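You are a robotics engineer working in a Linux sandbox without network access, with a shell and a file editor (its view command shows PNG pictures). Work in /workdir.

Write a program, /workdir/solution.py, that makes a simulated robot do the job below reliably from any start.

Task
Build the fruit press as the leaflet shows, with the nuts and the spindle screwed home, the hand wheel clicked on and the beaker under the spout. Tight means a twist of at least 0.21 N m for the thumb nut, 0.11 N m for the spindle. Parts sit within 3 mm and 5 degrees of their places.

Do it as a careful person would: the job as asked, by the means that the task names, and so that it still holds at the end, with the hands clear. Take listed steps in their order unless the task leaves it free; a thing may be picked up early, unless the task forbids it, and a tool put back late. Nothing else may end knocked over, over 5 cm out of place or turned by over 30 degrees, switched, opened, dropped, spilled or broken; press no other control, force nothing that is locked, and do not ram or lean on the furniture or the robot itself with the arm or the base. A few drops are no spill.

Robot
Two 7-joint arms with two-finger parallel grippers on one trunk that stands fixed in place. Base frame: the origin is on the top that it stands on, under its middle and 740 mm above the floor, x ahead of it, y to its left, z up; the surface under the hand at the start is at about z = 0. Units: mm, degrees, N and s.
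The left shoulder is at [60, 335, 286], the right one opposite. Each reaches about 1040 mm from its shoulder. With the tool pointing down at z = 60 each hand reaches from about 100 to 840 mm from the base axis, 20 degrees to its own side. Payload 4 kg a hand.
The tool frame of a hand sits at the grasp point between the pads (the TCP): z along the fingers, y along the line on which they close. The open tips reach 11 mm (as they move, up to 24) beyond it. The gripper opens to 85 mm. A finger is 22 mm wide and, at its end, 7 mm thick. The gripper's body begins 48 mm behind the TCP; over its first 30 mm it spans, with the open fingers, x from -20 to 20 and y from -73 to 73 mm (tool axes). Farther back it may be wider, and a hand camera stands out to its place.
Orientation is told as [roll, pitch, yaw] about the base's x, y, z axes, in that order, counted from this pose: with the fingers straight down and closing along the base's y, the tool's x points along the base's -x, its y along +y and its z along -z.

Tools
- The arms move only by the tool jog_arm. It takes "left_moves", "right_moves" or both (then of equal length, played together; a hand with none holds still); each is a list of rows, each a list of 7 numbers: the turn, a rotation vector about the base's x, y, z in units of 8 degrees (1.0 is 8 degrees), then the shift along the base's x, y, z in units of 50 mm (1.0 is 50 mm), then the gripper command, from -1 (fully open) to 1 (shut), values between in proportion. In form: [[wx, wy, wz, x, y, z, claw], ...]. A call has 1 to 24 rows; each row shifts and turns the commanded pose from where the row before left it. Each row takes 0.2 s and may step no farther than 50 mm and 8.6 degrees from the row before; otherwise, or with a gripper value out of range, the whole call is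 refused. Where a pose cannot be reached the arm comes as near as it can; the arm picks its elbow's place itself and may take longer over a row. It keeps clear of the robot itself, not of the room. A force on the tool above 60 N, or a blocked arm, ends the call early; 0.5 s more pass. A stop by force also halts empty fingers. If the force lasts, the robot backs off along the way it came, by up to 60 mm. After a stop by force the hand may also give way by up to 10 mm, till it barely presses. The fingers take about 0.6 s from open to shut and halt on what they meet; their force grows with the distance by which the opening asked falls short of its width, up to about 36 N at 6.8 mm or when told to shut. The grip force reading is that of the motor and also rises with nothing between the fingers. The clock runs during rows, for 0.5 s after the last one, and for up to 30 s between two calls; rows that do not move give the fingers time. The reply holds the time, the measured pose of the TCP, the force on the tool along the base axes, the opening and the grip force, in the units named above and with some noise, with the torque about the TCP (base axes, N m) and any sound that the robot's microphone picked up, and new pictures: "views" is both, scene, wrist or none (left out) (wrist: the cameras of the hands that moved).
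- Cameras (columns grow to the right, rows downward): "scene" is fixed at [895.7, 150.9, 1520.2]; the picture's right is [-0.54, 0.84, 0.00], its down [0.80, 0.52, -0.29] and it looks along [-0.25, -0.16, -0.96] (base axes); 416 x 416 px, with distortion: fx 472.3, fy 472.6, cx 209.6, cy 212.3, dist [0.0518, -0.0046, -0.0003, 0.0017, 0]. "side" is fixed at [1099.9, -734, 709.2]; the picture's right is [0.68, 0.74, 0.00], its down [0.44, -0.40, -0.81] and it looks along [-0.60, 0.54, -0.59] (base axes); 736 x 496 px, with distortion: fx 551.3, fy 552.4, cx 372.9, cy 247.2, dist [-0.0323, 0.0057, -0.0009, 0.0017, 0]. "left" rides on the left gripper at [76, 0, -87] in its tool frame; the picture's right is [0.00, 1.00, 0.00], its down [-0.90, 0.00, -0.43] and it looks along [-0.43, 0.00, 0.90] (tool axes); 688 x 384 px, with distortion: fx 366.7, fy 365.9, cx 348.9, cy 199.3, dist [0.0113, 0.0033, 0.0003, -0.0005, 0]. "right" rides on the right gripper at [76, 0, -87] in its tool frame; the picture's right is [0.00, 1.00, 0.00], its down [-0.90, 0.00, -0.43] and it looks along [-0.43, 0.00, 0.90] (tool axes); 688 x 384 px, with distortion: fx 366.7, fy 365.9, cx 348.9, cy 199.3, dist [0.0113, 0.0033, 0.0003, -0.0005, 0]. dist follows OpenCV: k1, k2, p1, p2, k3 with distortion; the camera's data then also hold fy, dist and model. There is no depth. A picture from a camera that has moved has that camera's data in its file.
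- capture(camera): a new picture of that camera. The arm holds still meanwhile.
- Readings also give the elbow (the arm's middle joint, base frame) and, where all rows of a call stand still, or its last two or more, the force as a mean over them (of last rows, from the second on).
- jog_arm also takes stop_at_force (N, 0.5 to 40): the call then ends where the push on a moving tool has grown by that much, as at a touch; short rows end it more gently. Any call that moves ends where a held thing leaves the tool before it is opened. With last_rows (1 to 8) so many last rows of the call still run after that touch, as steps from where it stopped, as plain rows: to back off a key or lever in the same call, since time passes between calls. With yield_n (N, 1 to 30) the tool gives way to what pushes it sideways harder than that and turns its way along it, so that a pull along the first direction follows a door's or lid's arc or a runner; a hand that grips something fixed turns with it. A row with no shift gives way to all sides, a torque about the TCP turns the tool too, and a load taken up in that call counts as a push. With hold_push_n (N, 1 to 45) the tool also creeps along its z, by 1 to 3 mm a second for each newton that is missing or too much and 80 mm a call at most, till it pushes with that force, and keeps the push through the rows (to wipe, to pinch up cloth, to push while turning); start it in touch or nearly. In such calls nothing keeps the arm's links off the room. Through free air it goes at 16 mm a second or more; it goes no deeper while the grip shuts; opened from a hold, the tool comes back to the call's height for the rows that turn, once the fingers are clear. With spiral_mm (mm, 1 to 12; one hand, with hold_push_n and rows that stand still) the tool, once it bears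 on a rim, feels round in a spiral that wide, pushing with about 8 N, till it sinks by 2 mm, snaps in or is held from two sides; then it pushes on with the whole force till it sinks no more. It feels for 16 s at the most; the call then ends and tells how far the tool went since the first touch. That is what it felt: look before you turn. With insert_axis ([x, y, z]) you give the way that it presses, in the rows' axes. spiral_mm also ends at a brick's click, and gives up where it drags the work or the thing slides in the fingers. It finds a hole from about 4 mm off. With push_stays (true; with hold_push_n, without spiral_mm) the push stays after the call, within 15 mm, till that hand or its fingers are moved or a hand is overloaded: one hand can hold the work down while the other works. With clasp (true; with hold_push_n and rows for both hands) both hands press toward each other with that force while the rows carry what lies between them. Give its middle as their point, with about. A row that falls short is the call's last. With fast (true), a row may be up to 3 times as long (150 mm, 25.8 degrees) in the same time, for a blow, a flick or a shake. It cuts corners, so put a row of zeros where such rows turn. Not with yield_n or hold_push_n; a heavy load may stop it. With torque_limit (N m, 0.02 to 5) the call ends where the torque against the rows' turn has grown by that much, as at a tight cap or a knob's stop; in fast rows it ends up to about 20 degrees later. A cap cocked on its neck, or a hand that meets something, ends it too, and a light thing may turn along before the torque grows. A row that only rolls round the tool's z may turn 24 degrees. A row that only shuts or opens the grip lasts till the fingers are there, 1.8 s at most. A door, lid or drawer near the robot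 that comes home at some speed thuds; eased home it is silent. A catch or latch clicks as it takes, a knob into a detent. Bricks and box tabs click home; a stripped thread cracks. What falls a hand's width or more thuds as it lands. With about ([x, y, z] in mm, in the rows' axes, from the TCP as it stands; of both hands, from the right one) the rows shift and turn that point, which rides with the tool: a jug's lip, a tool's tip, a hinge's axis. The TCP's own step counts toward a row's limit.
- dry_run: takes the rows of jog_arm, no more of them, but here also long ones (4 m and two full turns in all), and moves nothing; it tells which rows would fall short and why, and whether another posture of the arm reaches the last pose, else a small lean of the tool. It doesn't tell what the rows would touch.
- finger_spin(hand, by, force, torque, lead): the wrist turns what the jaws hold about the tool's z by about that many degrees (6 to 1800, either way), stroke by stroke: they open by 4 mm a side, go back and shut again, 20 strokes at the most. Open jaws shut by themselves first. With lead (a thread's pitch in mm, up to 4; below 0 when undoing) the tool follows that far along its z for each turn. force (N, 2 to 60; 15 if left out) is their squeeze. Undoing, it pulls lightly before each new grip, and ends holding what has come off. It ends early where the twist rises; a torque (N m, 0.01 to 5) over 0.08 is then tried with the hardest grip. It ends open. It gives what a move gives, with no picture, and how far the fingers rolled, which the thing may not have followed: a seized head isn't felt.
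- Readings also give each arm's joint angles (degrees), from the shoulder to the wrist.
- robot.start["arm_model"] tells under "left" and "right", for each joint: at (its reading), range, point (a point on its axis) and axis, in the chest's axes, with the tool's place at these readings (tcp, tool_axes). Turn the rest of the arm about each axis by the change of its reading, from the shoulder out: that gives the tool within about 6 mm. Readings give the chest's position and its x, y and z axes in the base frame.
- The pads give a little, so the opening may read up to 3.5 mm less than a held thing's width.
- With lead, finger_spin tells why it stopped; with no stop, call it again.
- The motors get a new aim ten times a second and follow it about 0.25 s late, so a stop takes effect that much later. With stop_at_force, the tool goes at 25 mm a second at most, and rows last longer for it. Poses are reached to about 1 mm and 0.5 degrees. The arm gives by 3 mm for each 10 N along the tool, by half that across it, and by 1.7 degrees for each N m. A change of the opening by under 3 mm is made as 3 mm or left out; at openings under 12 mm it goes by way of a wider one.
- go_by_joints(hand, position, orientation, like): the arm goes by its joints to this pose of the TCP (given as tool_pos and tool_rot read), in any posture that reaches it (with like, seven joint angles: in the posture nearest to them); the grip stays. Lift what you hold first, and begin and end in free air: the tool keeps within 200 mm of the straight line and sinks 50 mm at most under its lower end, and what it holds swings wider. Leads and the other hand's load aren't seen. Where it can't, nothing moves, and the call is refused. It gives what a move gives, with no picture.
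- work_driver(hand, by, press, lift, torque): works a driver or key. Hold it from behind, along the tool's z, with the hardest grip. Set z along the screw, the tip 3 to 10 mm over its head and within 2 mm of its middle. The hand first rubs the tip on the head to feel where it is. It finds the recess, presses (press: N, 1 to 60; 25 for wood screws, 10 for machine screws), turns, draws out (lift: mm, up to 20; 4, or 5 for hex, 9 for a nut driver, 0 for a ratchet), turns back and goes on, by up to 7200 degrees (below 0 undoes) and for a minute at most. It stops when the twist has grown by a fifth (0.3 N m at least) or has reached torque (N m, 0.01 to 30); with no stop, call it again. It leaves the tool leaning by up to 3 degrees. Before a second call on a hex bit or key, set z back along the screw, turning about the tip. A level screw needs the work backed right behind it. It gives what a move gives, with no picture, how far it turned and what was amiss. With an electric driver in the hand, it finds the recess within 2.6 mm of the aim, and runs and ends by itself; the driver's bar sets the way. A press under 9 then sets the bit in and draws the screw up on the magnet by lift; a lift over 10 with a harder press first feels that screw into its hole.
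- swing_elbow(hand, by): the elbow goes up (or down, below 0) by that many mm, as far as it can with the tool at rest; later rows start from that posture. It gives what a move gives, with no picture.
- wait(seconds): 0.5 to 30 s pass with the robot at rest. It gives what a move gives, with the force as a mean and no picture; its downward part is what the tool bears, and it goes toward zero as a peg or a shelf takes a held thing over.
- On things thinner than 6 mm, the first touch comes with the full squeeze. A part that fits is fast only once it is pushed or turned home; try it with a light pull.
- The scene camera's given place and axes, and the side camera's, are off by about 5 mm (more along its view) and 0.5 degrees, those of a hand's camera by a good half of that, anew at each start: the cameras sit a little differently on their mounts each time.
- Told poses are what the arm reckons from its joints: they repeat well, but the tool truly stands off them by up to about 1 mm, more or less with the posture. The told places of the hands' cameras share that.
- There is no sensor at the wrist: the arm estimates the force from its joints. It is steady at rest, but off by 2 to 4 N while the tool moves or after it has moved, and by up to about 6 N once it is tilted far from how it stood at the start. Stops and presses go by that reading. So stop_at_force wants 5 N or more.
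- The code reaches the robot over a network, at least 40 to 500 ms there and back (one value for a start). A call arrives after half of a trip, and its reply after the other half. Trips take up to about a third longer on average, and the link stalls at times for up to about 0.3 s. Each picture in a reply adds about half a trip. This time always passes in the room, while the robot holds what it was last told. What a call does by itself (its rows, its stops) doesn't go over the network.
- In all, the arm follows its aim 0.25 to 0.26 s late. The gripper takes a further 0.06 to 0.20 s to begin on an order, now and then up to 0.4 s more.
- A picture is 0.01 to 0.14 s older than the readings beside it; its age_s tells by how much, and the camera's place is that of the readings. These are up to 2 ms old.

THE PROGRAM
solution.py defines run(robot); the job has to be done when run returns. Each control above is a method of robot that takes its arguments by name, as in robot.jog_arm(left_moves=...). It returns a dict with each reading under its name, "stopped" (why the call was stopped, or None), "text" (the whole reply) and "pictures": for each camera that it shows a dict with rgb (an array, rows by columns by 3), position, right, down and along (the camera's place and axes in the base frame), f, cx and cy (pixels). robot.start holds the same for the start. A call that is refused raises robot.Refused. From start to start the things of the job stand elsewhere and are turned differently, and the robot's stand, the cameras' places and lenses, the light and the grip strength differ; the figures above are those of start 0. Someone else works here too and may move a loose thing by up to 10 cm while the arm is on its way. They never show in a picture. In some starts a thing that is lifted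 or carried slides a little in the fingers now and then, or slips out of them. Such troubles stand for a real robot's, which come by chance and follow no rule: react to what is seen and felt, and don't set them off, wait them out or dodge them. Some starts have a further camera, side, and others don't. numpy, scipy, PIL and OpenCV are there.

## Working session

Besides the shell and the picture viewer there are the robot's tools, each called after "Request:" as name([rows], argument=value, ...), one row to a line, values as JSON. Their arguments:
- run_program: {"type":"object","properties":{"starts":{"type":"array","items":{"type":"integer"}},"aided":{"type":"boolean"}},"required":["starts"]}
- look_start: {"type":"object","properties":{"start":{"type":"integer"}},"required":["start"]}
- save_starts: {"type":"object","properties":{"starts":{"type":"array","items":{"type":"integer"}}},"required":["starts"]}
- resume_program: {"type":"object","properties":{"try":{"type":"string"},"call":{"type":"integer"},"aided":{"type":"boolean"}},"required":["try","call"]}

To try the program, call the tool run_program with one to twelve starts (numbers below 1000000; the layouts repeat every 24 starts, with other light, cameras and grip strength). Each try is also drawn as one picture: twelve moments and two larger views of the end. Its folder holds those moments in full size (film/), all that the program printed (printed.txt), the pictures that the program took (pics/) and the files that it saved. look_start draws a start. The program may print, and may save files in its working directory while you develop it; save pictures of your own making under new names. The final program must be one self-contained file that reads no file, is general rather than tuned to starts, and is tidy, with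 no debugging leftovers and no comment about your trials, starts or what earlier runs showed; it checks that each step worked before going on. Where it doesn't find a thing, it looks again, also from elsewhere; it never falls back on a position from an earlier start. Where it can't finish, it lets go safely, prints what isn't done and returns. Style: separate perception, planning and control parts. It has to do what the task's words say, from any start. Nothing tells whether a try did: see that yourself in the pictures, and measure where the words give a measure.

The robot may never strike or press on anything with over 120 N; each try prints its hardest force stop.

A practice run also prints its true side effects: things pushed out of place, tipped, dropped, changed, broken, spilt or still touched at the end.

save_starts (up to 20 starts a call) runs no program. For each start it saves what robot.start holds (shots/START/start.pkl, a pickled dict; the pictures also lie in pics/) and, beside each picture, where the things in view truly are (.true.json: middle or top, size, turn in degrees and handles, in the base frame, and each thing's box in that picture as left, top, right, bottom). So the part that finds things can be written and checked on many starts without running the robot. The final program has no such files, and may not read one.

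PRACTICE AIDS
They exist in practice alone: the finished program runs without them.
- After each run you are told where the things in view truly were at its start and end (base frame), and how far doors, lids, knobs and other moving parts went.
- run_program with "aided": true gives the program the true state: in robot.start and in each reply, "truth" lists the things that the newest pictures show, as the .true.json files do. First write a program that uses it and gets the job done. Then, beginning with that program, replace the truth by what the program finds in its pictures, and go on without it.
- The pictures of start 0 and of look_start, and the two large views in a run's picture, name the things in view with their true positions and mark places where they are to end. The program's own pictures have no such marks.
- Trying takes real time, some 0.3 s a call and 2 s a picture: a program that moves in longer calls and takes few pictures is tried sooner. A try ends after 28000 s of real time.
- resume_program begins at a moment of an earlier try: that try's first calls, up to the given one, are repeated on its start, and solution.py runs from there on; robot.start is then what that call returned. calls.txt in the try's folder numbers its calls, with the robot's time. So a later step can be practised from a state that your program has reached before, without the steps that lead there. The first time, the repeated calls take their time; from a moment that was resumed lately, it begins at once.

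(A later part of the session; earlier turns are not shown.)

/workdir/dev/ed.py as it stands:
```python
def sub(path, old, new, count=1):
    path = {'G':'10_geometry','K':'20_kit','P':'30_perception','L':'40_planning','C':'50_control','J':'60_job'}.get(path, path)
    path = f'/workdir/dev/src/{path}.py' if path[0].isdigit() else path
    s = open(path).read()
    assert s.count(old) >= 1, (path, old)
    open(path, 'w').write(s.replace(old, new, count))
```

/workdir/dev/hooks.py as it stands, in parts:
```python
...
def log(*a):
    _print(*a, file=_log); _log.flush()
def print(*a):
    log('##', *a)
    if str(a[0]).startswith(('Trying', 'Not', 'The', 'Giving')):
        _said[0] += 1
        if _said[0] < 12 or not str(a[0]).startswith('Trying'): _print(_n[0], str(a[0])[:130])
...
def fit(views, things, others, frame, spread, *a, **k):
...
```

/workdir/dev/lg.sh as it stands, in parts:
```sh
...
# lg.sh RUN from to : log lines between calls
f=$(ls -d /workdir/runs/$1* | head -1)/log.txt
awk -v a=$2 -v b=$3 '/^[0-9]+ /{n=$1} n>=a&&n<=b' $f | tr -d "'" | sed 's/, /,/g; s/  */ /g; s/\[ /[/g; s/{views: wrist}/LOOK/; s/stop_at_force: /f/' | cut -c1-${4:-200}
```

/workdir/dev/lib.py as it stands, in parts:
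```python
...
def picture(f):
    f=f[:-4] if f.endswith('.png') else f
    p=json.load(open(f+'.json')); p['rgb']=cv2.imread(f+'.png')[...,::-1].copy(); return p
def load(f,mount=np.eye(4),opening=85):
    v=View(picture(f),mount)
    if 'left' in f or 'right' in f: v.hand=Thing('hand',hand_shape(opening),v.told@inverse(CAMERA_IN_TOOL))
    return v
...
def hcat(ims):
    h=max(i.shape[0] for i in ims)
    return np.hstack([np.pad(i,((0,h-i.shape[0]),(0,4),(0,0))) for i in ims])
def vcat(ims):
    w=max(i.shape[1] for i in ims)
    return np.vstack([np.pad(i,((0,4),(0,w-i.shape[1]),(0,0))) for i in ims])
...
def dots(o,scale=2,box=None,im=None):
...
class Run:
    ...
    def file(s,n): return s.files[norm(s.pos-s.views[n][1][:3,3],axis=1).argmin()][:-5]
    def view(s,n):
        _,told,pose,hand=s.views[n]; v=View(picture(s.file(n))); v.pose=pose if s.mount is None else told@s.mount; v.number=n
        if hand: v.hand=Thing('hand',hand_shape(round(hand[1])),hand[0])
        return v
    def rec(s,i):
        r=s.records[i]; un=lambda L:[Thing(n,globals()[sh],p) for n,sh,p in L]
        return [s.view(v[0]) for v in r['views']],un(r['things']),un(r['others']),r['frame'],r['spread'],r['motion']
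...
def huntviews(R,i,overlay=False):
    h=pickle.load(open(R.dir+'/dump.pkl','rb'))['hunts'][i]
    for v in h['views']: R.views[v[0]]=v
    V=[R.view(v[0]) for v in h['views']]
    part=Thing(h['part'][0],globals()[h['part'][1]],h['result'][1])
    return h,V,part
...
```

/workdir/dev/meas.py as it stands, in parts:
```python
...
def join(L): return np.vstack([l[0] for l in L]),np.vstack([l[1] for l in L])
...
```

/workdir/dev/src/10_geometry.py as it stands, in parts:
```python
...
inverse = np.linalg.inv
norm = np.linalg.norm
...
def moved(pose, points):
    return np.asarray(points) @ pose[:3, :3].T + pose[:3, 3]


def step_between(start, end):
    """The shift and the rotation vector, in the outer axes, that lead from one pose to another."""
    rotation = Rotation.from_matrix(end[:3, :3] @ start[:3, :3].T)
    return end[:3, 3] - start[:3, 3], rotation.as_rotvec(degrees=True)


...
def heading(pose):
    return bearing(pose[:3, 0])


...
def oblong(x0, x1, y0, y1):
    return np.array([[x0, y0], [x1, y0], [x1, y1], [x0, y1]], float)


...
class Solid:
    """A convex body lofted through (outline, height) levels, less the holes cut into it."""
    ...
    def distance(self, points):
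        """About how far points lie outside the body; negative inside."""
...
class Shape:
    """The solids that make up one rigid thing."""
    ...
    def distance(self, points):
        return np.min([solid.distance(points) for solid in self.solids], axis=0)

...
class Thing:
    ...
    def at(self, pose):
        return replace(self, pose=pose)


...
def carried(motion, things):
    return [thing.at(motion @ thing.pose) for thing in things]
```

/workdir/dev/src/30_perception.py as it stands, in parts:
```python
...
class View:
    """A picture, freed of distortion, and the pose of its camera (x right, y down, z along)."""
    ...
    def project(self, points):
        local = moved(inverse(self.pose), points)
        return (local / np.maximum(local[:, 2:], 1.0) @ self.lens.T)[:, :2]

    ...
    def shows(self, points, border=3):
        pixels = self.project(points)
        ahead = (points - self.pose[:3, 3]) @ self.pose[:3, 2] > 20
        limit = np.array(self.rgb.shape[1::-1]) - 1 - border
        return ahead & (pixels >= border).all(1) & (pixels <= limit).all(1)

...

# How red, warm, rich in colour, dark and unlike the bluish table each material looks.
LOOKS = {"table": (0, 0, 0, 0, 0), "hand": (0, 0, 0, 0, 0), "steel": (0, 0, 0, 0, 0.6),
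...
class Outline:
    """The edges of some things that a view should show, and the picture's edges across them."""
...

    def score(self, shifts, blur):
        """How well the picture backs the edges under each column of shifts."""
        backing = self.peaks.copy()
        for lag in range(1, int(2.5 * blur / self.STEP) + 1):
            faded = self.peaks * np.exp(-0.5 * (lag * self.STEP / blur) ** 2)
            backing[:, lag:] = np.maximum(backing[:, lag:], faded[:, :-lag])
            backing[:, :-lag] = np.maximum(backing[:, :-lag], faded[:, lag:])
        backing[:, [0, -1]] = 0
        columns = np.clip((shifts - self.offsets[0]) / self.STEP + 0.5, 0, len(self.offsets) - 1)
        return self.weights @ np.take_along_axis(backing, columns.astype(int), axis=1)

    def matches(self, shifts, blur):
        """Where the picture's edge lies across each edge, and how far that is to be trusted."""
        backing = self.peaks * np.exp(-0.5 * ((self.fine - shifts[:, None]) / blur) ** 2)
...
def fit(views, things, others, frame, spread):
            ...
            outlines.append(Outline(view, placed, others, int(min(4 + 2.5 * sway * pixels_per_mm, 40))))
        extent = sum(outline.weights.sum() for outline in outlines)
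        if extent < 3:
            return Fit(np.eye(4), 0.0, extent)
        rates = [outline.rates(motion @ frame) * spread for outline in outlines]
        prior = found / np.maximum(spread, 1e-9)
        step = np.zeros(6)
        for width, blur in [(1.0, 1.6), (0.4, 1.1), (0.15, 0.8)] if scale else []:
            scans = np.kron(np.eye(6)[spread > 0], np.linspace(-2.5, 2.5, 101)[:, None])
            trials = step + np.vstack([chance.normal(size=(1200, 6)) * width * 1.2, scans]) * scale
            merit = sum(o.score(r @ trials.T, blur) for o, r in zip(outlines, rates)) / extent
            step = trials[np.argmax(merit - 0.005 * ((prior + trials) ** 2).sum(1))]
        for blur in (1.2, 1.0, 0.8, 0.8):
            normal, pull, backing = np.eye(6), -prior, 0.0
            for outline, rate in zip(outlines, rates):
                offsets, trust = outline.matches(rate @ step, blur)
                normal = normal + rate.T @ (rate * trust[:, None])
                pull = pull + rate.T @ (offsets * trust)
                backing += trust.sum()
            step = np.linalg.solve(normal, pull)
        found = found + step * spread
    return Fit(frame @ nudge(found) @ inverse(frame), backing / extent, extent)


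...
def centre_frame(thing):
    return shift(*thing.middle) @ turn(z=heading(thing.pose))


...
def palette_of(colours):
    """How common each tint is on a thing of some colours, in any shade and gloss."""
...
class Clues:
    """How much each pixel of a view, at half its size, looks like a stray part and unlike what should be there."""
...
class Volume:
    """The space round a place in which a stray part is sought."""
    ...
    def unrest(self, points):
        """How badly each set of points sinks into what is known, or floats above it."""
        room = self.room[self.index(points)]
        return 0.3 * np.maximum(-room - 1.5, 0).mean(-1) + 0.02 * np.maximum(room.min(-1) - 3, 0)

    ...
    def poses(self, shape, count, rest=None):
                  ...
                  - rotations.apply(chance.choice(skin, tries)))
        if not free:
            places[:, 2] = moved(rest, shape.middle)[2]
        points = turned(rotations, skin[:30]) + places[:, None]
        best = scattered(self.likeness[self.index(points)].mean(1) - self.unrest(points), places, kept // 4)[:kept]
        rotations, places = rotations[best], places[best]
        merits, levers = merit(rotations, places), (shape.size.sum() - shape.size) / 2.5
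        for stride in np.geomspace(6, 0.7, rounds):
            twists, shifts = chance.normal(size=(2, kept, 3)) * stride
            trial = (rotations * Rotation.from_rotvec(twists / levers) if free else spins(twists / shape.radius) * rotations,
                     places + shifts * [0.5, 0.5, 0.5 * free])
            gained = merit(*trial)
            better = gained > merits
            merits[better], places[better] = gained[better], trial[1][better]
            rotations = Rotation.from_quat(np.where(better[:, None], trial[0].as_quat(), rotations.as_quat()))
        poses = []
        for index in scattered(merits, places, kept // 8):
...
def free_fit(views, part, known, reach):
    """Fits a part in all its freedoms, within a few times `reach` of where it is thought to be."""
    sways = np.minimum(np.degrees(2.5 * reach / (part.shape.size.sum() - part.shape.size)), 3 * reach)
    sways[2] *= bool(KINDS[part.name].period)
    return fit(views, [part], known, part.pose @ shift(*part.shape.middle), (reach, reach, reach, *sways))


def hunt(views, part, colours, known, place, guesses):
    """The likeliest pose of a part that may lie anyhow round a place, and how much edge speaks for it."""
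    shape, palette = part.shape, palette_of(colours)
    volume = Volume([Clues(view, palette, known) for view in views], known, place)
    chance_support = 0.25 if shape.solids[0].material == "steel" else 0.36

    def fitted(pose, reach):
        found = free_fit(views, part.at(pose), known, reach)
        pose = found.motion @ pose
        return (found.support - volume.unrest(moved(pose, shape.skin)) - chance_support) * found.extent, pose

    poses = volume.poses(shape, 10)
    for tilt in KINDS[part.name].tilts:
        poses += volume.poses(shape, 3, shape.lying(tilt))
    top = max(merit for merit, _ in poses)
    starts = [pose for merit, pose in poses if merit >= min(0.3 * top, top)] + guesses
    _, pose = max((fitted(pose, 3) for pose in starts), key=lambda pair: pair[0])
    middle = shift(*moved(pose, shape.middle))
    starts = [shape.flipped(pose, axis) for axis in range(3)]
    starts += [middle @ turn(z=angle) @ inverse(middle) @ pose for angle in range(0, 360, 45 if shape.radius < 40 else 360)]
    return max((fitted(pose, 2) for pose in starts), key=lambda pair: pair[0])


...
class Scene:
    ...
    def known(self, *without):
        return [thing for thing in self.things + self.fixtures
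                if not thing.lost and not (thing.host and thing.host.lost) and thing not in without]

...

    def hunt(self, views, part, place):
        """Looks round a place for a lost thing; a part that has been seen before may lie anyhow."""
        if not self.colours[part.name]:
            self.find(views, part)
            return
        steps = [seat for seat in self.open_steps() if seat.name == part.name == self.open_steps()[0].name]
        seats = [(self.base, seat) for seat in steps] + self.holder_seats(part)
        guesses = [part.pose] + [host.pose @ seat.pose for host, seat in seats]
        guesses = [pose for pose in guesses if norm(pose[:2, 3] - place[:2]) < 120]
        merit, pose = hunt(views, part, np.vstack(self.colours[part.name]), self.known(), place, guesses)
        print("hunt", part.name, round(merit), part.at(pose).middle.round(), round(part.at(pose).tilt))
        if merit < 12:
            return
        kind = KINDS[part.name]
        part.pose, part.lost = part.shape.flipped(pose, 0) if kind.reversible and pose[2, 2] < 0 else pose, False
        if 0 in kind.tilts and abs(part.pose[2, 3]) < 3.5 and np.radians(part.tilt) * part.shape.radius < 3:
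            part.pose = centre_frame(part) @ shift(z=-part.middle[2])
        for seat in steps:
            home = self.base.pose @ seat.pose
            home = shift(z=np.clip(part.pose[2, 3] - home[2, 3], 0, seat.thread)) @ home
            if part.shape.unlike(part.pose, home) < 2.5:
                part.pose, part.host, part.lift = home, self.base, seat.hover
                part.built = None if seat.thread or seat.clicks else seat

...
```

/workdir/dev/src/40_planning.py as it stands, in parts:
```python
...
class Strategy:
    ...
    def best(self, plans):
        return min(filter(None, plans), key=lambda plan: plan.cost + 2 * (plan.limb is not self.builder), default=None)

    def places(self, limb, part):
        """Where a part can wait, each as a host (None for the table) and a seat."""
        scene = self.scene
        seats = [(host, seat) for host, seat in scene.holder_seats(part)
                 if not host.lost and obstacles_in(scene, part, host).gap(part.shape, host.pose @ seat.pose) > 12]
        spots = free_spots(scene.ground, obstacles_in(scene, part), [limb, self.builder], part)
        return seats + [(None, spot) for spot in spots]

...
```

```bash
cd /workdir/dev; grep -a "would meet" ../runs/01[345]*/log.txt | sed 's/.*runs\///; s/\/log.txt//' | tr -d "'" | sed 's/, /,/g; s/ F\[[^]]*\]//; s/hand out of reach,approached as far as the arm can//' | cut -c1-220; cat fake.py | head -120; cat mc.py
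```

```text
014_start24:250 t659 r jog14  p[14.3,60.2,307.8] r[4.7,-1.2,11.3] w85.1 j7=106  right : row 8 (row 8: the arm would meet the robots body; short by 3.0 mm and 2.0 degrees)
015_start55:383 t973 l jog24  p[127.6,67.9,326.8] r[-6.5,-38.5,15.2] w62.6  left : row 17 (row 17: the arm would meet the robots body; short by 7.0 mm and 4.0 degrees) J 175 52 120 114 -12 72 116
015_start55:384 t976 l jog13  p[128.6,67.9,300.2] r[-6.5,-38.4,15.3] w62.6  left : row 2 (row 2: the arm would meet the robots body; short by 40.0 mm and 0.0 degrees) J 145 87 152 117 -40 100 165
015_start55:401 t1072 r jog24  p[125.0,61.1,329.9] r[28.4,-24.8,-46.7] w62.6  right : row 8 (row 8: the arm would meet the robots body; short by 6.0 mm and 2.0 degrees) J 83 17 -32 97 44 85 14
015_start55:406 t1122 l jog24  p[76.6,77.7,379.6] r[17.6,-38.8,-21.3] w62.6  left : row 8 (row 8: the arm would meet the robots body; short by 6.0 mm and 2.0 degrees) J 4 -41 -72 102 2 84 122
015_start55:411 t1172 r jog20  p[107.1,-8.6,379.9] r[27.9,-26.6,-43.8] w61.9  right : row 1 (row 1: the arm would meet the robots body; short by 28.0 mm and 6.0 degrees) J 56 13 -71 99 44 98 12
015_start55:415 t1220 l jog24  p[77.3,76.3,380.1] r[17.5,-38.8,-21.0] w62.6  left : row 8 (row 8: the arm would meet the robots body; short by 4.0 mm and 1.0 degrees) J 5 -36 -76 102 7 84 115
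015_start55:420 t1272 r jog20  p[106.9,-8.3,380.0] r[27.7,-26.4,-44.0] w61.9  right : row 1 (row 1: the arm would meet the robots body; short by 27.0 mm and 6.0 degrees) J 56 14 -71 99 44 98 12
015_start55:424 t1319 l jog24  p[78.2,75.4,380.2] r[17.5,-38.7,-21.3] w62.6  left : row 8 (row 8: the arm would meet the robots body; short by 5.0 mm and 2.0 degrees) J 7 -31 -81 102 11 85 108
015_start55:429 t1370 r jog20  p[107.1,-9.5,379.4] r[28.2,-26.4,-44.8] w61.9  right : row 1 (row 1: the arm would meet the robots body; short by 28.0 mm and 6.0 degrees) J 56 14 -71 99 44 99 10
015_start55:433 t1418 l jog24  p[74.0,75.2,379.6] r[18.4,-38.5,-22.2] w62.6  left : row 9 (row 9: the arm would meet the robots body; short by 7.0 mm and 2.0 degrees) J 7 -30 -84 101 12 86 106
015_start55:438 t1469 r jog20  p[106.5,-8.6,379.5] r[27.7,-26.4,-44.0] w62.6  right : row 1 (row 1: the arm would meet the robots body; short by 27.0 mm and 6.0 degrees) J 57 13 -70 99 44 98 12
015_start55:442 t1517 l jog24  p[76.9,74.7,379.3] r[18.4,-38.8,-22.4] w62.6  left : row 9 (row 9: the arm would meet the robots body; short by 7.0 mm and 2.0 degrees) J 7 -29 -84 102 13 86 106
015_start55:447 t1567 r jog20  p[106.9,-9.5,379.5] r[28.1,-26.5,-44.5] w61.9  right : row 1 (row 1: the arm would meet the robots body; short by 27.0 mm and 6.0 degrees) J 57 13 -70 99 44 99 11
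"""kinematic stand-in for the robot: checks the planning with true poses, no pictures"""
from lib import *
import lib
class Fake:
    class Refused(Exception): pass
    def __init__(s,st):
        s.start=pickle.load(open(f'/workdir/shots/{st}/start.pkl','rb')); s.r=dict(s.start); s.t=0; s.calls=0; s.job=None; s.worst=[0,0,0]; s.r['text']='heard: snap'; s.low=999
    def jog_arm(s,left_moves=None,right_moves=None,**k):
        side='left' if left_moves else 'right'; rows=left_moves or right_moves; arm=s.job.lookout.arms[side=='right']; T=arm.tool; roll=-arm.sign*s.r[side+'_joint angles'][6]
        assert 1<=len(rows)<=24; stop=None; c=s.job.handling and s.job.handling.plan
        for r in rows:
            r=np.array(r); assert norm(r[:3])*8<=8.6 and norm(r[3:6])<=1
            p=T[:3,3]+r[3:6]*50; T=turn(*r[:3]*8)@T; T[:3,3]=p
            if 'stop_at_force' in k and arm.load and r[5]<0:
                d=(T@arm.load.pose)[2,3]-c.target(c.seat.thread)[2,3]
                if d<0: T[2,3]-=d; stop='force'; break
            sp,b,*_=arm.limb.posture(T); roll=roll+wrapped(arm.limb.stance(T)[5]-bearing(moved(T,[0,0,-309.5])-arm.limb.shoulder)-roll)
            if s.calls>8: s.worst=np.maximum(s.worst,[sp,b,abs(roll)])
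        s.r[side+'_tool_pos']=list(T[:3,3]); s.r[side+'_tool_rot']=list(Rotation.from_matrix((T@turn(y=180))[:3,:3]).as_euler('xyz',degrees=True))
        s.r[side+'_joint angles']=[0]*6+[-arm.sign*roll]; s.r[side+'_grip_width']=max((1-rows[-1][6])*42.5,c.grasp.width if arm.asked<1 else 0)
        s.t+=.2*len(rows)+.8; s.calls+=1; s.r['stopped']=stop; return s.r
    def finger_spin(s,by,**k): return {**s.r,'fingers rolled':by,'stopped':'twist' if by>500 else None}
    def capture(s,**k): return dict(s.r,pictures=s.start['pictures'])
    def go_by_joints(s,hand,position,orientation,like):
        s.r[hand+'_tool_pos']=position; s.r[hand+'_tool_rot']=orientation; s.r[hand+'_joint angles']=[0]*6+[20]; s.out.append('UNWIND'); return s.r
def setup(st):
    R=Fake(st); job=R.job=Job(R); T=truth_things(truth(f'/workdir/shots/{st}/pics')); R.out=out=[]
    B=[t for t in T if t.name=='base'][0].pose
    for n,sh,guess in(('wheel',WHEEL,(100,350)),('block',BLOCK,(-20,355))):
        for k in range(40):
            P=B@shift(guess[0]-8*k,guess[1]+3*k)
            if Obstacles(T).gap(sh,P)>20: break
        T.append(Thing(n,sh,P))
    S=job.scene
    for t in S.things:
        if not t.host:
            m=next(x for x in T if x.name==t.name); T.remove(m); S.shove(t,m.pose); t.lost=False; S.ground+=list(moved(t.pose,t.shape.corners)[:,:2])
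    Arm.look=lambda a:type('V',(),dict(hand=Thing('h',None,a.tool),doubt=0))
    lib.fit=lambda *a:Fit(np.eye(4),1,100); Scene.find=lambda *a:None; Scene.find_leaflet=lambda *a:None; Scene.track=lambda *a:True; Scene.refine=lambda *a:True
    Scene.check=Scene.check_staves=lambda *a:[]
    def fake_hunt(self,views,part,place):
        out.append('hunt%d'%len(views)); part.lost=False; h=job.handling
        if h and h.part is part and h.placed and not h.plan.host:
            k=KINDS[part.name]; tilt=part.tilt
            for a,b in k.topples:
                if abs(abs(a)-tilt)<2:
                    ax=unit(np.cross(UP,part.pose[:3,2])); m=shift(*part.middle); part.pose=m@turn(*ax*(abs(b)-tilt))@inverse(m)@part.pose; part.pose=shift(z=-part.skin[:,2].min())@part.pose
    Scene.hunt=fake_hunt
    for n in KINDS:
        if KINDS[n].grasps: S.colours[n]=[1]
    lib.calibrate=lambda v,t,o:(out.append('cal%d:%s'%(len(v),t.name[:5])),(np.eye(4),t.pose))[1]
    def pr(*a):
        if a[0]=='PLAN':
            e=a[4]==32 and a[1]!='beam'
            out.append('%s%s%s%d'%(a[1][:2],a[2][0].upper(),'e' if e else '',round((a[5]-e)*15)) if a[6]=='base' else '[%s%s>%s w%g c%.1f]'%(a[1],a[2][0].upper(),a[6],a[4],a[3]))
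        elif a[0].startswith(('Try','Not','Giv')): out.append(a[0])
    lib.print=pr
    return R,job
def trial(st):
    R,job=setup(st); t=time.time(); job.run()
    print(st,' '.join(R.out).replace(' .','.'),'| calls',R.calls,'t',round(R.t),np.round(R.worst),'cpu',round(time.time()-t),flush=True)
if __name__=='__main__':
    for st in sys.argv[1:]: trial(int(st))
"""Monte Carlo of recoveries with the kinematic stand-in: mc.py NAMES COUNT SEED"""
from fake import *
import lib
def prebuild(job,name,rng):
    S=job.scene; k=int(rng.choice([i for i,s in enumerate(STEPS) if s.name==name]))
    for seat in STEPS[:k]:
        p=min((p for p in S.parts() if p.name==seat.name and not p.built),key=lambda p:norm(p.middle-S.base.middle)*(-1 if rng.random()<.3 else 1))
        p.pose,p.host,p.built,p.lift=S.base.pose@seat.pose,S.base,seat,seat.hover
    if name=='stave':
        # the stray is the last one left
        for seat in STEPS[k:7]:
            p=next(p for p in S.parts() if p.name==seat.name and not p.built); p.pose,p.host,p.built,p.lift=S.base.pose@seat.pose,S.base,seat,seat.hover
    if name=='nut' and k==12:
        seat=STEPS[12]; p=next(p for p in S.parts() if p.name==seat.name and not p.built); p.pose,p.host,p.built,p.lift=S.base.pose@seat.pose,S.base,seat,seat.hover
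    return next(p for p in S.parts() if p.name==name and not p.built)
def case(name,seed):
    rng=np.random.default_rng(seed); st=int(rng.integers(24)); R,job=setup(st); S=job.scene; job.lookout.begin()
    part=prebuild(job,name,rng); kind=KINDS[name]; origin=part.middle; part.host=None; part.lift=30
    tilt=rng.choice([t for t in kind.tilts if t] or [0])
    while True:
        xy=origin[:2]+(S.base.middle[:2]-origin[:2])*rng.random()+rng.normal(size=2)*70
        pose=shift(*xy)@turn(z=rng.uniform(0,360))@kind.shape.lying(tilt)@turn(z=0 if kind.period>=180 else rng.uniform(0,360))
        pose=shift(z=-moved(pose,kind.shape.corners)[:,2].min())@pose
        part.pose=pose; gap=min(obstacles_in(S,part).gap(part.shape,pose),min(t.distance(part.skin).min() for t in S.known(part)))
        if gap>0.3 and xy[0]<770: break
    n=len(S.open_steps()); t=time.time(); loc=moved(inverse(S.base.pose),part.middle)[:2].round(); ok=False
    for i in range(14):
        try: job.advance()
        except Trouble as e:
            R.out.append(f'!{e}')
            if 'no arm' in str(e): break
        if len(S.open_steps())<n: ok=True; break
    print('  ' if ok else '**',name,seed,'st',st,'tilt',tilt,'at',loc,'gap',round(gap),' '.join(o for o in R.out if not o.startswith(('cal','UNW'))),'cpu',round(time.time()-t),flush=True)
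if __name__=='__main__':
    for name in sys.argv[1].split(','):
        for seed in range(int(sys.argv[3]),int(sys.argv[3])+int(sys.argv[2])): case(name.replace('_',' '),seed)
```

```bash
cd /workdir/dev; cp -r src src_v3; cat > e1.py <<'E'
from ed import sub
# 1 crash
sub('P','''twists, shifts = chance.normal(size=(2, kept, 3)) * stride''','''twists, shifts = chance.normal(size=(2, *places.shape)) * stride''')
# 3 white balance
sub('P','''# How red, warm, rich in colour''','''class Camera:
    """What has been learnt of a camera: how it sits on its mount, and how it tints its pictures."""

    TABLE_TINT = np.array([-0.09, 0.0, 0.02])       # red, green and blue over green, as logarithms

    def __init__(self):
        self.mount = None
        self.casts = []

    def view(self, picture, hand=None):
        """A picture with its colours set right, by the look of the table in it and in those before."""
        view = View(picture, self.mount, hand)
        table = np.mgrid[250:750:8, -600:700:8, 0:1].reshape(3, -1).T
        columns, rows = view.project(table[view.shows(table)]).round().astype(int).T
        colours = view.rgb[rows, columns]
        tints = np.log(colours[(colours.max(1) < 245) & (colours.sum(1) > 150)] + 6)
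        if len(tints) > 600:
            bluest = tints[np.argsort(tints[:, 0] - tints[:, 2])[:len(tints) // 2]]
            self.casts.append(np.median(bluest - bluest[:, 1:2], axis=0) - self.TABLE_TINT)
        if self.casts:
            view.rgb *= np.exp(-np.median(self.casts, axis=0))
        return view


# How red, warm, rich in colour''')
# 4 fit
sub('P','''    def score(self, shifts, blur):
        """How well the picture backs the edges under each column of shifts."""
        backing = self.peaks.copy()''','''    def backing(self, blur):
        """How well the picture backs each edge at each offset."""
        backing = self.peaks.copy()''')
sub('P','''        backing[:, [0, -1]] = 0
        columns =''','''        backing[:, [0, -1]] = 0
        return backing

    def score(self, backing, shifts):
        """The backing of all edges together, under each column of shifts."""
        columns =''')
sub('P','''            scans = np.kron(np.eye(6)[spread > 0], np.linspace(-2.5, 2.5, 101)[:, None])
            trials = step + np.vstack([chance.normal(size=(1200, 6)) * width * 1.2, scans]) * scale
            merit = sum(o.score(r @ trials.T, blur) for o, r in zip(outlines, rates)) / extent
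            step = trials[np.argmax(merit - 0.005 * ((prior + trials) ** 2).sum(1))]
''','''            backings = [outline.backing(blur) for outline in outlines]
            scans = [np.outer(np.linspace(-2.5, 2.5, 101), freedom) for freedom in np.eye(6)[spread > 0]]
            for batch in [chance.normal(size=(1200, 6)) * width * 1.2] + scans:
                trials = step + scale * np.vstack([np.zeros(6), batch])
                merit = sum(outline.score(backing, rate @ trials.T)
                            for outline, backing, rate in zip(outlines, backings, rates)) / extent
                step = trials[np.argmax(merit - 0.005 * ((prior + trials) ** 2).sum(1))]
''')
sub('P','''            normal, pull, backing = np.eye(6), -prior, 0.0''','''            normal, pull, backed = np.eye(6), -prior, 0.0''')
sub('P','''                backing += trust.sum()''','''                backed += trust.sum()''')
sub('P','''backing / extent, extent)''','''backed / extent, extent)''')
E
python3 e1.py; cat > t47.py <<'E'
# per-view casts under the new estimator
from lib import *
for d in sorted(glob.glob('/workdir/runs/015_start*'))[:12]:
    out=[]
    for cam in ('left','right'):
        c=Camera(); fs=sorted(glob.glob(d+f'/pics/*_{cam}.png'))[:45]; hist=[]
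        for f in fs:
            c.view(picture(f)); hist.append(np.median(c.casts,0) if c.casts else np.zeros(3))
        h=np.array(hist)[:,[0,2]]; C=np.array(c.casts)[:,[0,2]]
        out.append('%s n%2d/%2d first %s 3rd %s last %s sd %s'%(cam[0],len(C),len(fs),h[0],h[min(2,len(h)-1)],h[-1],C.std(0)))
    print(d[-7:],' | '.join(out))
E
export OMP_NUM_THREADS=1; python3 t47.py
```

```text
start48 l n18/19 first [ 0.06 -0.  ] 3rd [-0.01  0.01] last [-0.01  0.01] sd [0.02 0.  ] | r n45/45 first [0.01 0.  ] 3rd [-0.01  0.01] last [-0.01  0.01] sd [0.01 0.  ]
start49 l n45/45 first [ 0.02 -0.03] 3rd [ 0.01 -0.03] last [ 0.01 -0.03] sd [0. 0.] | r n 2/ 2 first [ 0.05 -0.06] 3rd [ 0.04 -0.06] last [ 0.04 -0.06] sd [0.01 0.  ]
start50 l n43/45 first [0.05 0.  ] 3rd [0.04 0.  ] last [0.04 0.  ] sd [0. 0.] | r n 8/11 first [0.02 0.02] 3rd [0.01 0.03] last [0.01 0.03] sd [0. 0.]
start51 l n45/45 first [-0.02 -0.07] 3rd [-0.02 -0.07] last [-0.02 -0.07] sd [0. 0.] | r n 2/ 2 first [ 0.01 -0.04] 3rd [ 0.   -0.03] last [ 0.   -0.03] sd [0. 0.]
start52 l n33/45 first [ 0.15 -0.11] 3rd [ 0.14 -0.11] last [ 0.14 -0.11] sd [0. 0.] | r n 1/ 1 first [ 0.06 -0.06] 3rd [ 0.06 -0.06] last [ 0.06 -0.06] sd [0. 0.]
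start53 l n45/45 first [ 0.02 -0.01] 3rd [ 0.01 -0.01] last [ 0.02 -0.01] sd [0. 0.] | r n27/27 first [0.04 0.  ] 3rd [0.03 0.01] last [0.03 0.01] sd [0.01 0.  ]
start54 l n45/45 first [ 0.02 -0.01] 3rd [ 0.01 -0.01] last [ 0.02 -0.01] sd [0. 0.] | r n 2/ 2 first [-0.03  0.03] 3rd [-0.03  0.03] last [-0.03  0.03] sd [0. 0.]
start55 l n45/45 first [0.03 0.01] 3rd [0.02 0.01] last [0.02 0.01] sd [0.01 0.  ] | r n 7/ 7 first [-0.03  0.03] 3rd [-0.03  0.03] last [-0.03  0.03] sd [0. 0.]
start56 l n42/45 first [0.02 0.03] 3rd [0.01 0.03] last [0.01 0.03] sd [0.01 0.  ] | r n16/17 first [-0.03  0.03] 3rd [-0.03  0.03] last [-0.03  0.03] sd [0.01 0.01]
start57 l n38/45 first [ 0.05 -0.05] 3rd [ 0.04 -0.05] last [ 0.04 -0.05] sd [0.01 0.  ] | r n 9/11 first [-0.   -0.05] 3rd [-0.   -0.05] last [ 0.   -0.05] sd [0.01 0.  ]
start65 l n45/45 first [-0. -0.] 3rd [-0.  0.] last [-0.01  0.  ] sd [0.01 0.  ] | r n14/14 first [-0.01  0.01] 3rd [-0.01  0.01] last [-0.01  0.01] sd [0. 0.]
start66 l n45/45 first [-0.05  0.05] 3rd [-0.06  0.05] last [-0.06  0.05] sd [0.01 0.  ] | r n 2/ 2 first [-0.05  0.07] 3rd [-0.06  0.08] last [-0.06  0.08] sd [0.01 0.  ]
```

```bash
cd /workdir/dev; python3 - <<'E'
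s=open('lib.py').read()
s=s.replace("""        _,told,pose,hand=s.views[n]; v=View(picture(s.file(n))); v.pose""","""        _,told,pose,hand=s.views[n]; f=s.file(n); v=View(picture(f)); v.rgb*=s.gain(f.split('_')[-1]); v.pose""")
s=s.replace("""    def rec(s,i):""","""    def gain(s,cam):
        G=s.__dict__.setdefault('gains',{})
        if cam not in G:
            c=Camera()
            for f in sorted(glob.glob(s.dir+f'/pics/*_{cam}.png'))[:6]: c.view(picture(f))
            G[cam]=np.exp(-np.median(c.casts,0)).astype(np.float32) if c.casts and not os.environ.get('NOWB') else 1
        return G[cam]
    def rec(s,i):""")
open('lib.py','w').write(s)
E
cat > t48.py <<'E'
from lib import *
rng=np.random.default_rng(int(sys.argv[1])); 
for name in sys.argv[2:]:
    R=Run(name); ids=[i for i,r in enumerate(R.records) if r['views'][0][3] is not None and len(r['views'])==1]
    ids=sorted(set(rng.choice(ids,70,replace=False))|({208} if '49' in name else set())); D=[]; t=time.time()
    for i in ids:
        V,T,O,fr,sp,mo=R.rec(i); f=fit(V,T,O,fr,sp); old=R.records[i]['support']
        f.motion[2,3]*=not(mo[2,3]==0)
        off,rot=step_between(mo@fr,f.motion@fr); D.append((old,f.support))
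        if max(old,f.support)>.4 and (norm(off)>1.2 or norm(rot)>1.5 or f.support<old-.08): print(name[-2:],i,T[0].name,len(T),'old %.2f new %.2f'%(old,f.support),off.round(1),rot.round(1),'ext %.0f'%f.extent)
    D=np.array(D); k=D.max(1)>.4; print(name,'mean',D[k].mean(0),'low',D[~k].mean(0) if (~k).any() else '','t',round(time.time()-t),flush=True)
E
export OMP_NUM_THREADS=1; (python3 t48.py 0 015_start52 015_start49 015_start51 015_start57 > /tmp/o1 &  python3 t48.py 0 015_start66 015_start48 015_start56 015_start50 > /tmp/o2; wait); cat /tmp/o1 /tmp/o2
```

```text
52 376 block 2 old 0.22 new 0.63 [ -3.  -13.3   0. ] [0.  0.  0.3] ext 126
015_start52 mean [0.6  0.64] low [0.15 0.16] t 22
49 29 black hoop 1 old 0.63 new 0.63 [ 0.  0. -0.] [0.  0.  6.9] ext 118
49 208 black hoop 1 old 0.60 new 0.62 [-0.  0.  0.] [  0.   0. -10.] ext 144
49 232 black hoop 1 old 0.73 new 0.75 [-0.1 -0.4 -1.1] [ 0.   0.4 -0.3] ext 38
015_start49 mean [0.7  0.71] low  t 22
51 62 black hoop 1 old 0.62 new 0.65 [ 2.7 -0.2  4.6] [-0.1 -0.1 -0.2] ext 193
015_start51 mean [0.69 0.69] low [0.28 0.26] t 22
57 85 base 1 old 0.80 new 0.80 [-5.7  0.2 -4. ] [-0.1  0.3  0. ] ext 630
57 88 base 1 old 0.80 new 0.80 [ 4.6  3.3 -2.3] [ 0.3 -0.1  0.1] ext 863
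57 201 brass hoop 1 old 0.77 new 0.76 [ 3.3 -0.8  0.4] [ 0.1 -0.  -0.2] ext 145
57 203 brass hoop 1 old 0.54 new 0.54 [-1.5  2.5 -0.4] [-0.   0.1  0.2] ext 248
57 254 plunger 1 old 0.67 new 0.62 [-0.3  0.3 -2.6] [ 0.2 -0.1  0. ] ext 109
015_start57 mean [0.65 0.65] low [0.27 0.26] t 17
66 15 rack 9 old 0.47 new 0.47 [-1.2 -8.  -0.5] [0.  0.  0.1] ext 575
66 29 black hoop 1 old 0.32 new 0.65 [10.5  4.6  0.7] [0. 0. 5.] ext 133
66 49 base 1 old 0.80 new 0.80 [-2.9 -2.6 -7.8] [ 0. -0. -0.] ext 610
66 154 stave 1 old 0.58 new 0.55 [-1.7  0.1  0. ] [0. 0. 0.] ext 184
66 162 beam 1 old 0.59 new 0.60 [0.2 1.8 0. ] [0. 0. 0.] ext 240
015_start66 mean [0.67 0.67] low [0.15 0.15] t 25
48 51 base 1 old 0.81 new 0.82 [2.5 1.6 1.2] [ 0.1 -0.3  0. ] ext 610
48 185 base 1 old 0.69 new 0.70 [ 1.   1.7 -3. ] [ 0.3 -0.1  0. ] ext 500
015_start48 mean [0.76 0.76] low [0.15 0.15] t 17
56 21 beam 1 old 0.74 new 0.75 [ 2.2 -7.9 -2.5] [0.  0.  0.1] ext 71
56 26 black hoop 1 old 0.53 new 0.54 [ 1.8 -2.   1.7] [ 0.   0.  -1.5] ext 127
56 49 base 1 old 0.75 new 0.76 [-4.2 -0.3 -1.7] [-0.  -0.  -0.1] ext 855
015_start56 mean [0.78 0.78] low  t 13
50 171 stave 1 old 0.79 new 0.81 [-0.1 -0.1 -3.3] [ 0.4 -0.1  0.1] ext 50
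015_start50 mean [0.79 0.79] low [0.11 0.1 ] t 13
```

```bash
cd /workdir/dev; grep -a "## hunt" ../runs/01[45]*/log.txt | sed 's/.*runs\///; s/\/log.txt:## hunt//; s/_start/:/; s/ hoop/hoop/' | awk '{a[$2]=a[$2]" "$3} END{for(k in a){n=split(a[k],v," "); printf "%s:",k; m=asort(v); print a[k]}}' 2>/dev/null || grep -a "## hunt" ../runs/01[45]*/log.txt | sed 's/.*runs\///; s/\/log.txt:## hunt//; s/_start/:/; s/ hoop/hoop/' | python3 -c "
import sys,collections
d=collections.defaultdict(list)
for l in sys.stdin:
    p=l.split(); d[p[1]].append(int(p[2]))
for k,v in d.items(): print(k,sorted(v))"
```

```text
brasshoop: 288 270 235 296 243 241 414 254
spindle: 57 92 92 26 27 75 146
blackhoop: 210 399 409 272
nut: 63 70 67 79 84 85 63 102
beam: 49 328 324 288 274 279 289 286 390
plunger: 59 124 163
stave: 91 118 105 55 153 144 132 140 146 153 115 214 163 155 106 139 178 152 84 108 61 72 53 82 117 88 176 180 126 133 114 119 160 69 101 89 22 74 70 106 147 152 188 97 120 0 12 22 2 14 13 15 9 20 7 12 13 20 4 15 16 76 97 97 94 98 169 98 131 120 117 120 122 118 99 117 188
```

```bash
cd /workdir/dev; grep -a -A3 "## hunt spindle 2[67]\|## hunt beam 49\|## hunt plunger 59" ../runs/01[45]*/log.txt | cut -c1-170; grep -a "## hunt stave 22" ../runs/01[45]*/log.txt
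```

```text
../runs/015_start48/log.txt:## hunt plunger 59 [ 380. -102.  142.] 0
../runs/015_start48/log.txt-   fit#203 v403 basex12 sup 0.60 ext 949 d[-0.3 -0.6  0. ] [0. 0. 0.] -> [ 380.4 -101.8    0. ] 43.6 mid[402.  -81.2 123.5]
../runs/015_start48/log.txt-   fit#204 v403 rackx1 sup 0.91 ext 226 d[ 0.2 -1.2  0. ] [ 0.   0.  -0.1] -> [ 700.9 -221.9    0. ] 49.7 mid[ 700.9 -221.9    9.5]
../runs/015_start48/log.txt-   fit#205 v401 beamx1 sup 0.22 ext 35 d[-0.3  5.5  0. ] [ 0.   0.  -4.3] -> [319.3 218.3   0. ] 43.2 mid[319.3 218.3  10. ]
--
../runs/015_start48/log.txt:## hunt beam 49 [268. 257.  16.] 3
../runs/015_start48/log.txt-==== step 11 beam TRANSFER at call 405 cpu 434
../runs/015_start48/log.txt-## PLAN beam right 0.84 32 0.0 base
../runs/015_start48/log.txt-406 t1249 r jog10  p[272.2, 251.0, 183.5] r[0.4, 2.4, -41.1] F[0.1, -0.2, 0.4] w66.4   J 55 51 -34 57 25 77 55
--
../runs/015_start54/log.txt:## hunt spindle 26 [424. 454.  12.] 85
../runs/015_start54/log.txt-   LOSE spindle [423.6 454.3  12.1]
../runs/015_start54/log.txt-493 t2207 l jog24  p[443.7, 413.0, 304.7] r[-0.2, -0.1, 164.8] F[-0.5, 0.8, -0.9] w85.2   J -17 12 -6 93 2 75 26
../runs/015_start54/log.txt-494 t2209 l jog9  p[446.1, 360.7, 305.3] r[0.1, 0.0, 103.1] F[-0.2, -0.1, -0.9] w85.2   J -18 12 -16 93 4 75 78
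--
../runs/015_start54/log.txt:## hunt spindle 27 [423. 454.  13.] 89
../runs/015_start54/log.txt-   fit#272 v501 blockx1 sup 0.90 ext 138 d[0.4 0.2 0. ] [ 0.   0.  -0.1] -> [532.5 635.7   0. ] 55.8 mid[532.5 635.7  23.7]
../runs/015_start54/log.txt-   fit#273 v499 beakerx1 sup 0.74 ext 56 d[-1.4 -1.   0. ] [0. 0. 0.] -> [744.8 220.7   0. ] 0.0 mid[744.8 220.7  23.6]
../runs/015_start54/log.txt-   fit#274 v501 wheelx1 sup 0.70 ext 85 d[0.3 1.4 0. ] [0.  0.  0.1] -> [630.3 609.1   0. ] 12.3 mid[630.3 609.1  14.5]
../runs/015_start55/log.txt:## hunt stave 22 [243.  67.  31.] 113
../runs/015_start56/log.txt:## hunt stave 22 [315.   5.  78.] 58
```

```bash
cd /workdir/dev; cat > e2.py <<'E'
from ed import sub
sub('P','''    """The likeliest pose of a part that may lie anyhow round a place, and how much edge speaks for it."""
    shape, palette = part.shape, palette_of(colours)
    volume = Volume([Clues(view, palette, known) for view in views], known, place)
    chance_support = 0.25 if shape.solids[0].material == "steel" else 0.36

    def fitted(pose, reach):
        found = free_fit(views, part.at(pose), known, reach)
        pose = found.motion @ pose
        return (found.support - volume.unrest(moved(pose, shape.skin)) - chance_support) * found.extent, pose
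''','''    """The likeliest pose of a part that may lie anyhow round a place, with a merit that is positive if it is there."""
    shape, palette = part.shape, palette_of(colours)
    volume = Volume([Clues(view, palette, known) for view in views], known, place)
    chance_support, need = (0.25, 12) if shape.solids[0].material == "steel" else (0.36, min(0.6 * shape.radius, 35))

    def fitted(pose, reach):
        found = free_fit(views, part.at(pose), known, reach)
        pose = found.motion @ pose
        skin = moved(pose, shape.skin)
        taken = any(np.mean(other.distance(skin) < 2) > 0.4 for other in known if other.shape is shape)
        return (found.support * (not taken) - volume.unrest(skin) - chance_support) * found.extent - need, pose
''')
sub('P','''        if merit < 12:
            return
''','''        if merit < 0:
            return
''')
sub('P','''    def hunt(self, views, part, place):''','''    def track_leaflet(self, views):
        for leaflet in self.fixtures:
            found = fit(views, [leaflet], self.known(leaflet), centre_frame(leaflet), (5, 8, 0, 0, 0, 1.5))
            if found.support > 0.45 and found.extent > 100:
                leaflet.pose = found.motion @ leaflet.pose

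    def hunt(self, views, part, place):''')
E
python3 e2.py; cat > t49.py <<'E'
from lib import *
import lib
for name in sys.argv[1:]:
    R=Run(name); H=pickle.load(open(R.dir+'/dump.pkl','rb'))['hunts']; out=[]
    for i in range(min(len(H),6)):
        h,V,part=huntviews(R,i); K=[Thing(n,globals()[sh],p) for n,sh,p in h['known']]
        L=[k for k in K if k.name=='leaflet']
        if not L: continue
        f=fit(V,L,[k for k in K if k is not L[0]],centre_frame(L[0]),(5,8,0,0,0,1.5)); d=inverse(centre_frame(L[0]))@f.motion@centre_frame(L[0])
        out.append('%.2f/%.0f(%.0f %.0f %.1f)'%(f.support,f.extent,d[0,3],d[1,3],heading(d)))
    print(name[-2:],*out,flush=True)
E
export OMP_NUM_THREADS=1; python3 t49.py 015_start{48,49,50,52,55,56,57,65}
```

```text
48 0.86/26(-20 -0 0.6) 0.56/499(-19 -9 0.2) 0.30/754(-18 -1 0.8) 0.46/484(-21 -3 -0.0) 0.40/384(-14 -10 0.5) 0.40/384(-14 -10 0.5)
49 0.56/588(8 -14 -0.1) 0.46/640(9 -11 -0.7) 0.46/624(5 -11 -0.2) 0.47/608(2 -10 0.7) 0.00/0(0 -0 0.0) 0.00/0(0 -0 0.0)
50 0.65/287(-6 9 0.4) 0.00/0(0 0 -0.0) 0.00/0(0 0 -0.0) 0.00/0(0 0 -0.0) 0.60/11(-4 3 1.4)
52 0.00/0(0 0 -0.0) 0.68/40(16 -0 0.0) 0.40/558(17 -1 -0.1) 0.00/0(0 0 -0.0) 0.00/0(0 0 -0.0) 0.37/523(17 -4 -0.0)
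55 0.94/63(-1 -16 -0.3) 0.60/441(0 -15 -0.3) 0.60/441(0 -15 -0.3) 0.82/15(1 -15 -0.7) 0.93/79(-1 -15 -0.3) 0.93/79(-1 -15 -0.3)
56 0.90/222(-10 -12 0.4) 0.85/240(-10 -10 0.4) 0.60/365(-10 -3 0.4) 0.51/404(-7 -6 0.6) 0.53/247(-6 -9 1.0) 0.48/46(-5 -10 1.2)
57 0.49/465(5 2 -0.9) 0.32/579(5 -1 -0.8) 0.36/826(5 2 -0.6) 0.35/828(4 2 0.1) 0.39/788(-0 1 0.3) 0.76/95(-3 2 0.4)
65 0.82/310(-22 2 -0.0) 0.72/373(-21 -1 0.0) 0.75/370(-21 -1 0.0) 0.74/372(-21 -1 0.0) 0.74/378(-21 -1 0.0) 0.75/370(-21 -2 0.0)
```

```bash
cd /workdir/dev; cat > t50.py <<'E'
from lib import *
rows=[]
for name,i in (('015_start48',2),('015_start57',2)):
    R=Run(name); h,V,part=huntviews(R,i); K=[Thing(n,globals()[sh],p) for n,sh,p in h['known']]
    L=[k for k in K if k.name=='leaflet']; O=[k for k in K if k is not L[0]]
    f=fit(V,L,O,centre_frame(L[0]),(5,8,0,0,0,1.5)); T=carried(f.motion,L)
    os_=sorted((Outline(v,T,O,4) for v in V),key=lambda o:-o.weights.sum())[:2]
    rows.append(hcat([dots(o,1) for o in os_]))
cv2.imwrite('/workdir/tmp/a.png',vcat(rows))
E
export OMP_NUM_THREADS=1; python3 t50.py
```

```text
(no output)
```

View /workdir/tmp/a.png

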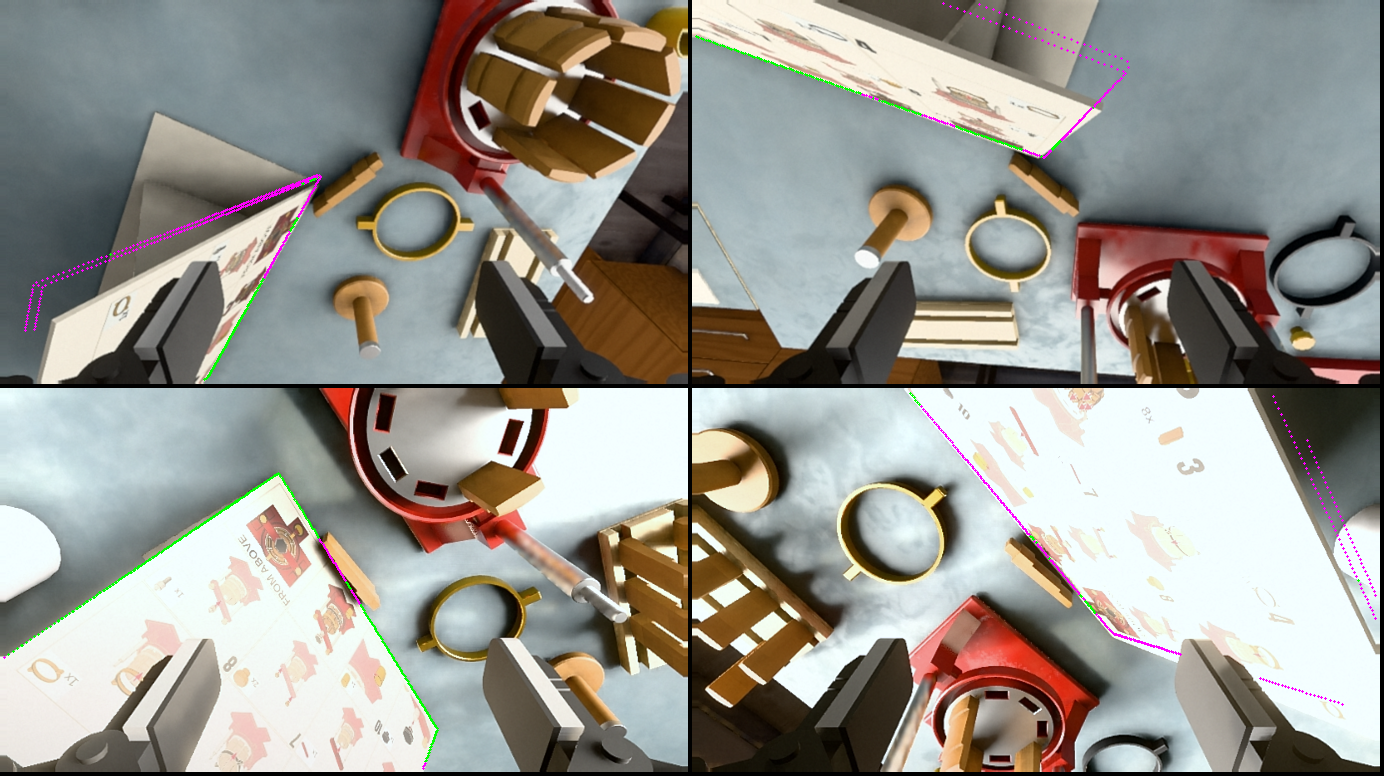

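```bash
cd /workdir/dev; cat > t51.py <<'E'
from lib import *
def card(b,h,w,t=4,z0=0): return Shape(Solid("paper",(oblong(-t,0,-w,w),z0),(oblong(-b-t,-b,-w,w),h)))
D=[]
for name,i in (('015_start48',2),('015_start57',2),('015_start49',1),('015_start48',3),('015_start57',4),('015_start52',2)):
    R=Run(name); h,V,part=huntviews(R,i); K=[Thing(n,globals()[sh],p) for n,sh,p in h['known']]
    L=[k for k in K if k.name=='leaflet']; O=[k for k in K if k is not L[0]]
    f=fit(V,L,O,centre_frame(L[0]),(5,8,0,0,0,1.5)); D.append((V,f.motion@L[0].pose,O))
def val(b,h,w,t=4,z0=0,sp=(3,3,0,0,0,.5)):
    out=[]
    for V,P,O in D:
        T=Thing('leaflet',card(b,h,w,t,z0),P); f=fit(V,[T],O,centre_frame(T),sp); out.append(f.support)
    return np.array(out)
for b,h in product((120,132,144,156),(250,262,274)):
    v=val(b,h,213); print(b,h,v.mean().round(2),v,flush=True)
E
export OMP_NUM_THREADS=1; time python3 t51.py
```

```text
120 250 0.35 [0.28 0.3  0.32 0.5  0.32 0.38]
120 262 0.35 [0.3  0.32 0.33 0.48 0.33 0.37]
120 274 0.33 [0.25 0.31 0.3  0.47 0.32 0.36]
132 250 0.41 [0.38 0.36 0.38 0.56 0.36 0.43]
132 262 0.39 [0.37 0.36 0.34 0.53 0.37 0.39]
132 274 0.37 [0.29 0.35 0.35 0.5  0.38 0.38]
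144 250 0.43 [0.43 0.33 0.42 0.52 0.38 0.47]
144 262 0.45 [0.43 0.4  0.43 0.56 0.43 0.47]
144 274 0.47 [0.4  0.46 0.51 0.55 0.48 0.42]
156 250 0.4 [0.3  0.38 0.42 0.46 0.41 0.41]
156 262 0.43 [0.33 0.39 0.51 0.5  0.4  0.45]
156 274 0.5 [0.51 0.43 0.58 0.52 0.5  0.46]
real	0m30.567s
user	0m29.349s
sys	0m1.413s
```

```bash
cd /workdir/dev; sed -i '/^for b,h in product/,$d' t51.py; cat >> t51.py <<'E'
p=np.array([154.,274,211,4,0]); best=val(*p).mean()
for step in (4,2,1):
    for rep in range(3):
        ch=False
        for d in ([1,0,0,0,0],[0,1,0,0,0],[.6,1,0,0,0],[0,0,.6,0,0],[0,0,0,.5,0],[0,0,0,0,.5]):
            for s in (1,-1):
                q=p+s*step*np.array(d)
                if q[3]<1 or q[4]<0: continue
                v=val(*q)
                if v.mean()>best+.002: p,best,ch=q,v.mean(),True; print(p,best.round(3),v,flush=True); break
        if not ch: break
rows=[]
for V,P,O in D[:2]+D[5:]:
    T=Thing('leaflet',card(*p),P); f=fit(V,[T],O,centre_frame(T),(3,3,0,0,0,.5)); T=carried(f.motion,[T])
    os_=sorted((Outline(v,T,O,4) for v in V),key=lambda o:-o.weights.sum())[:2]
    rows.append(hcat([dots(o,1) for o in os_]))
cv2.imwrite('/workdir/tmp/a.png',vcat(rows))
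E
export OMP_NUM_THREADS=1; time python3 t51.py
```

```text
[154.  274.  213.4   4.    0. ] 0.505 [0.51 0.45 0.56 0.53 0.5  0.48]
[154.  274.  213.4   4.    2. ] 0.581 [0.53 0.49 0.6  0.68 0.54 0.65]
[156.4 278.  213.4   4.    2. ] 0.588 [0.56 0.5  0.6  0.67 0.54 0.65]
[156.4 278.  211.    4.    2. ] 0.598 [0.56 0.52 0.63 0.67 0.55 0.65]
[156.4 278.  211.    4.    4. ] 0.684 [0.64 0.59 0.78 0.72 0.65 0.73]
[156.4 278.  211.    4.    4.5] 0.688 [0.65 0.62 0.78 0.71 0.66 0.71]
real	2m20.301s
user	2m15.103s
sys	0m3.831s
```

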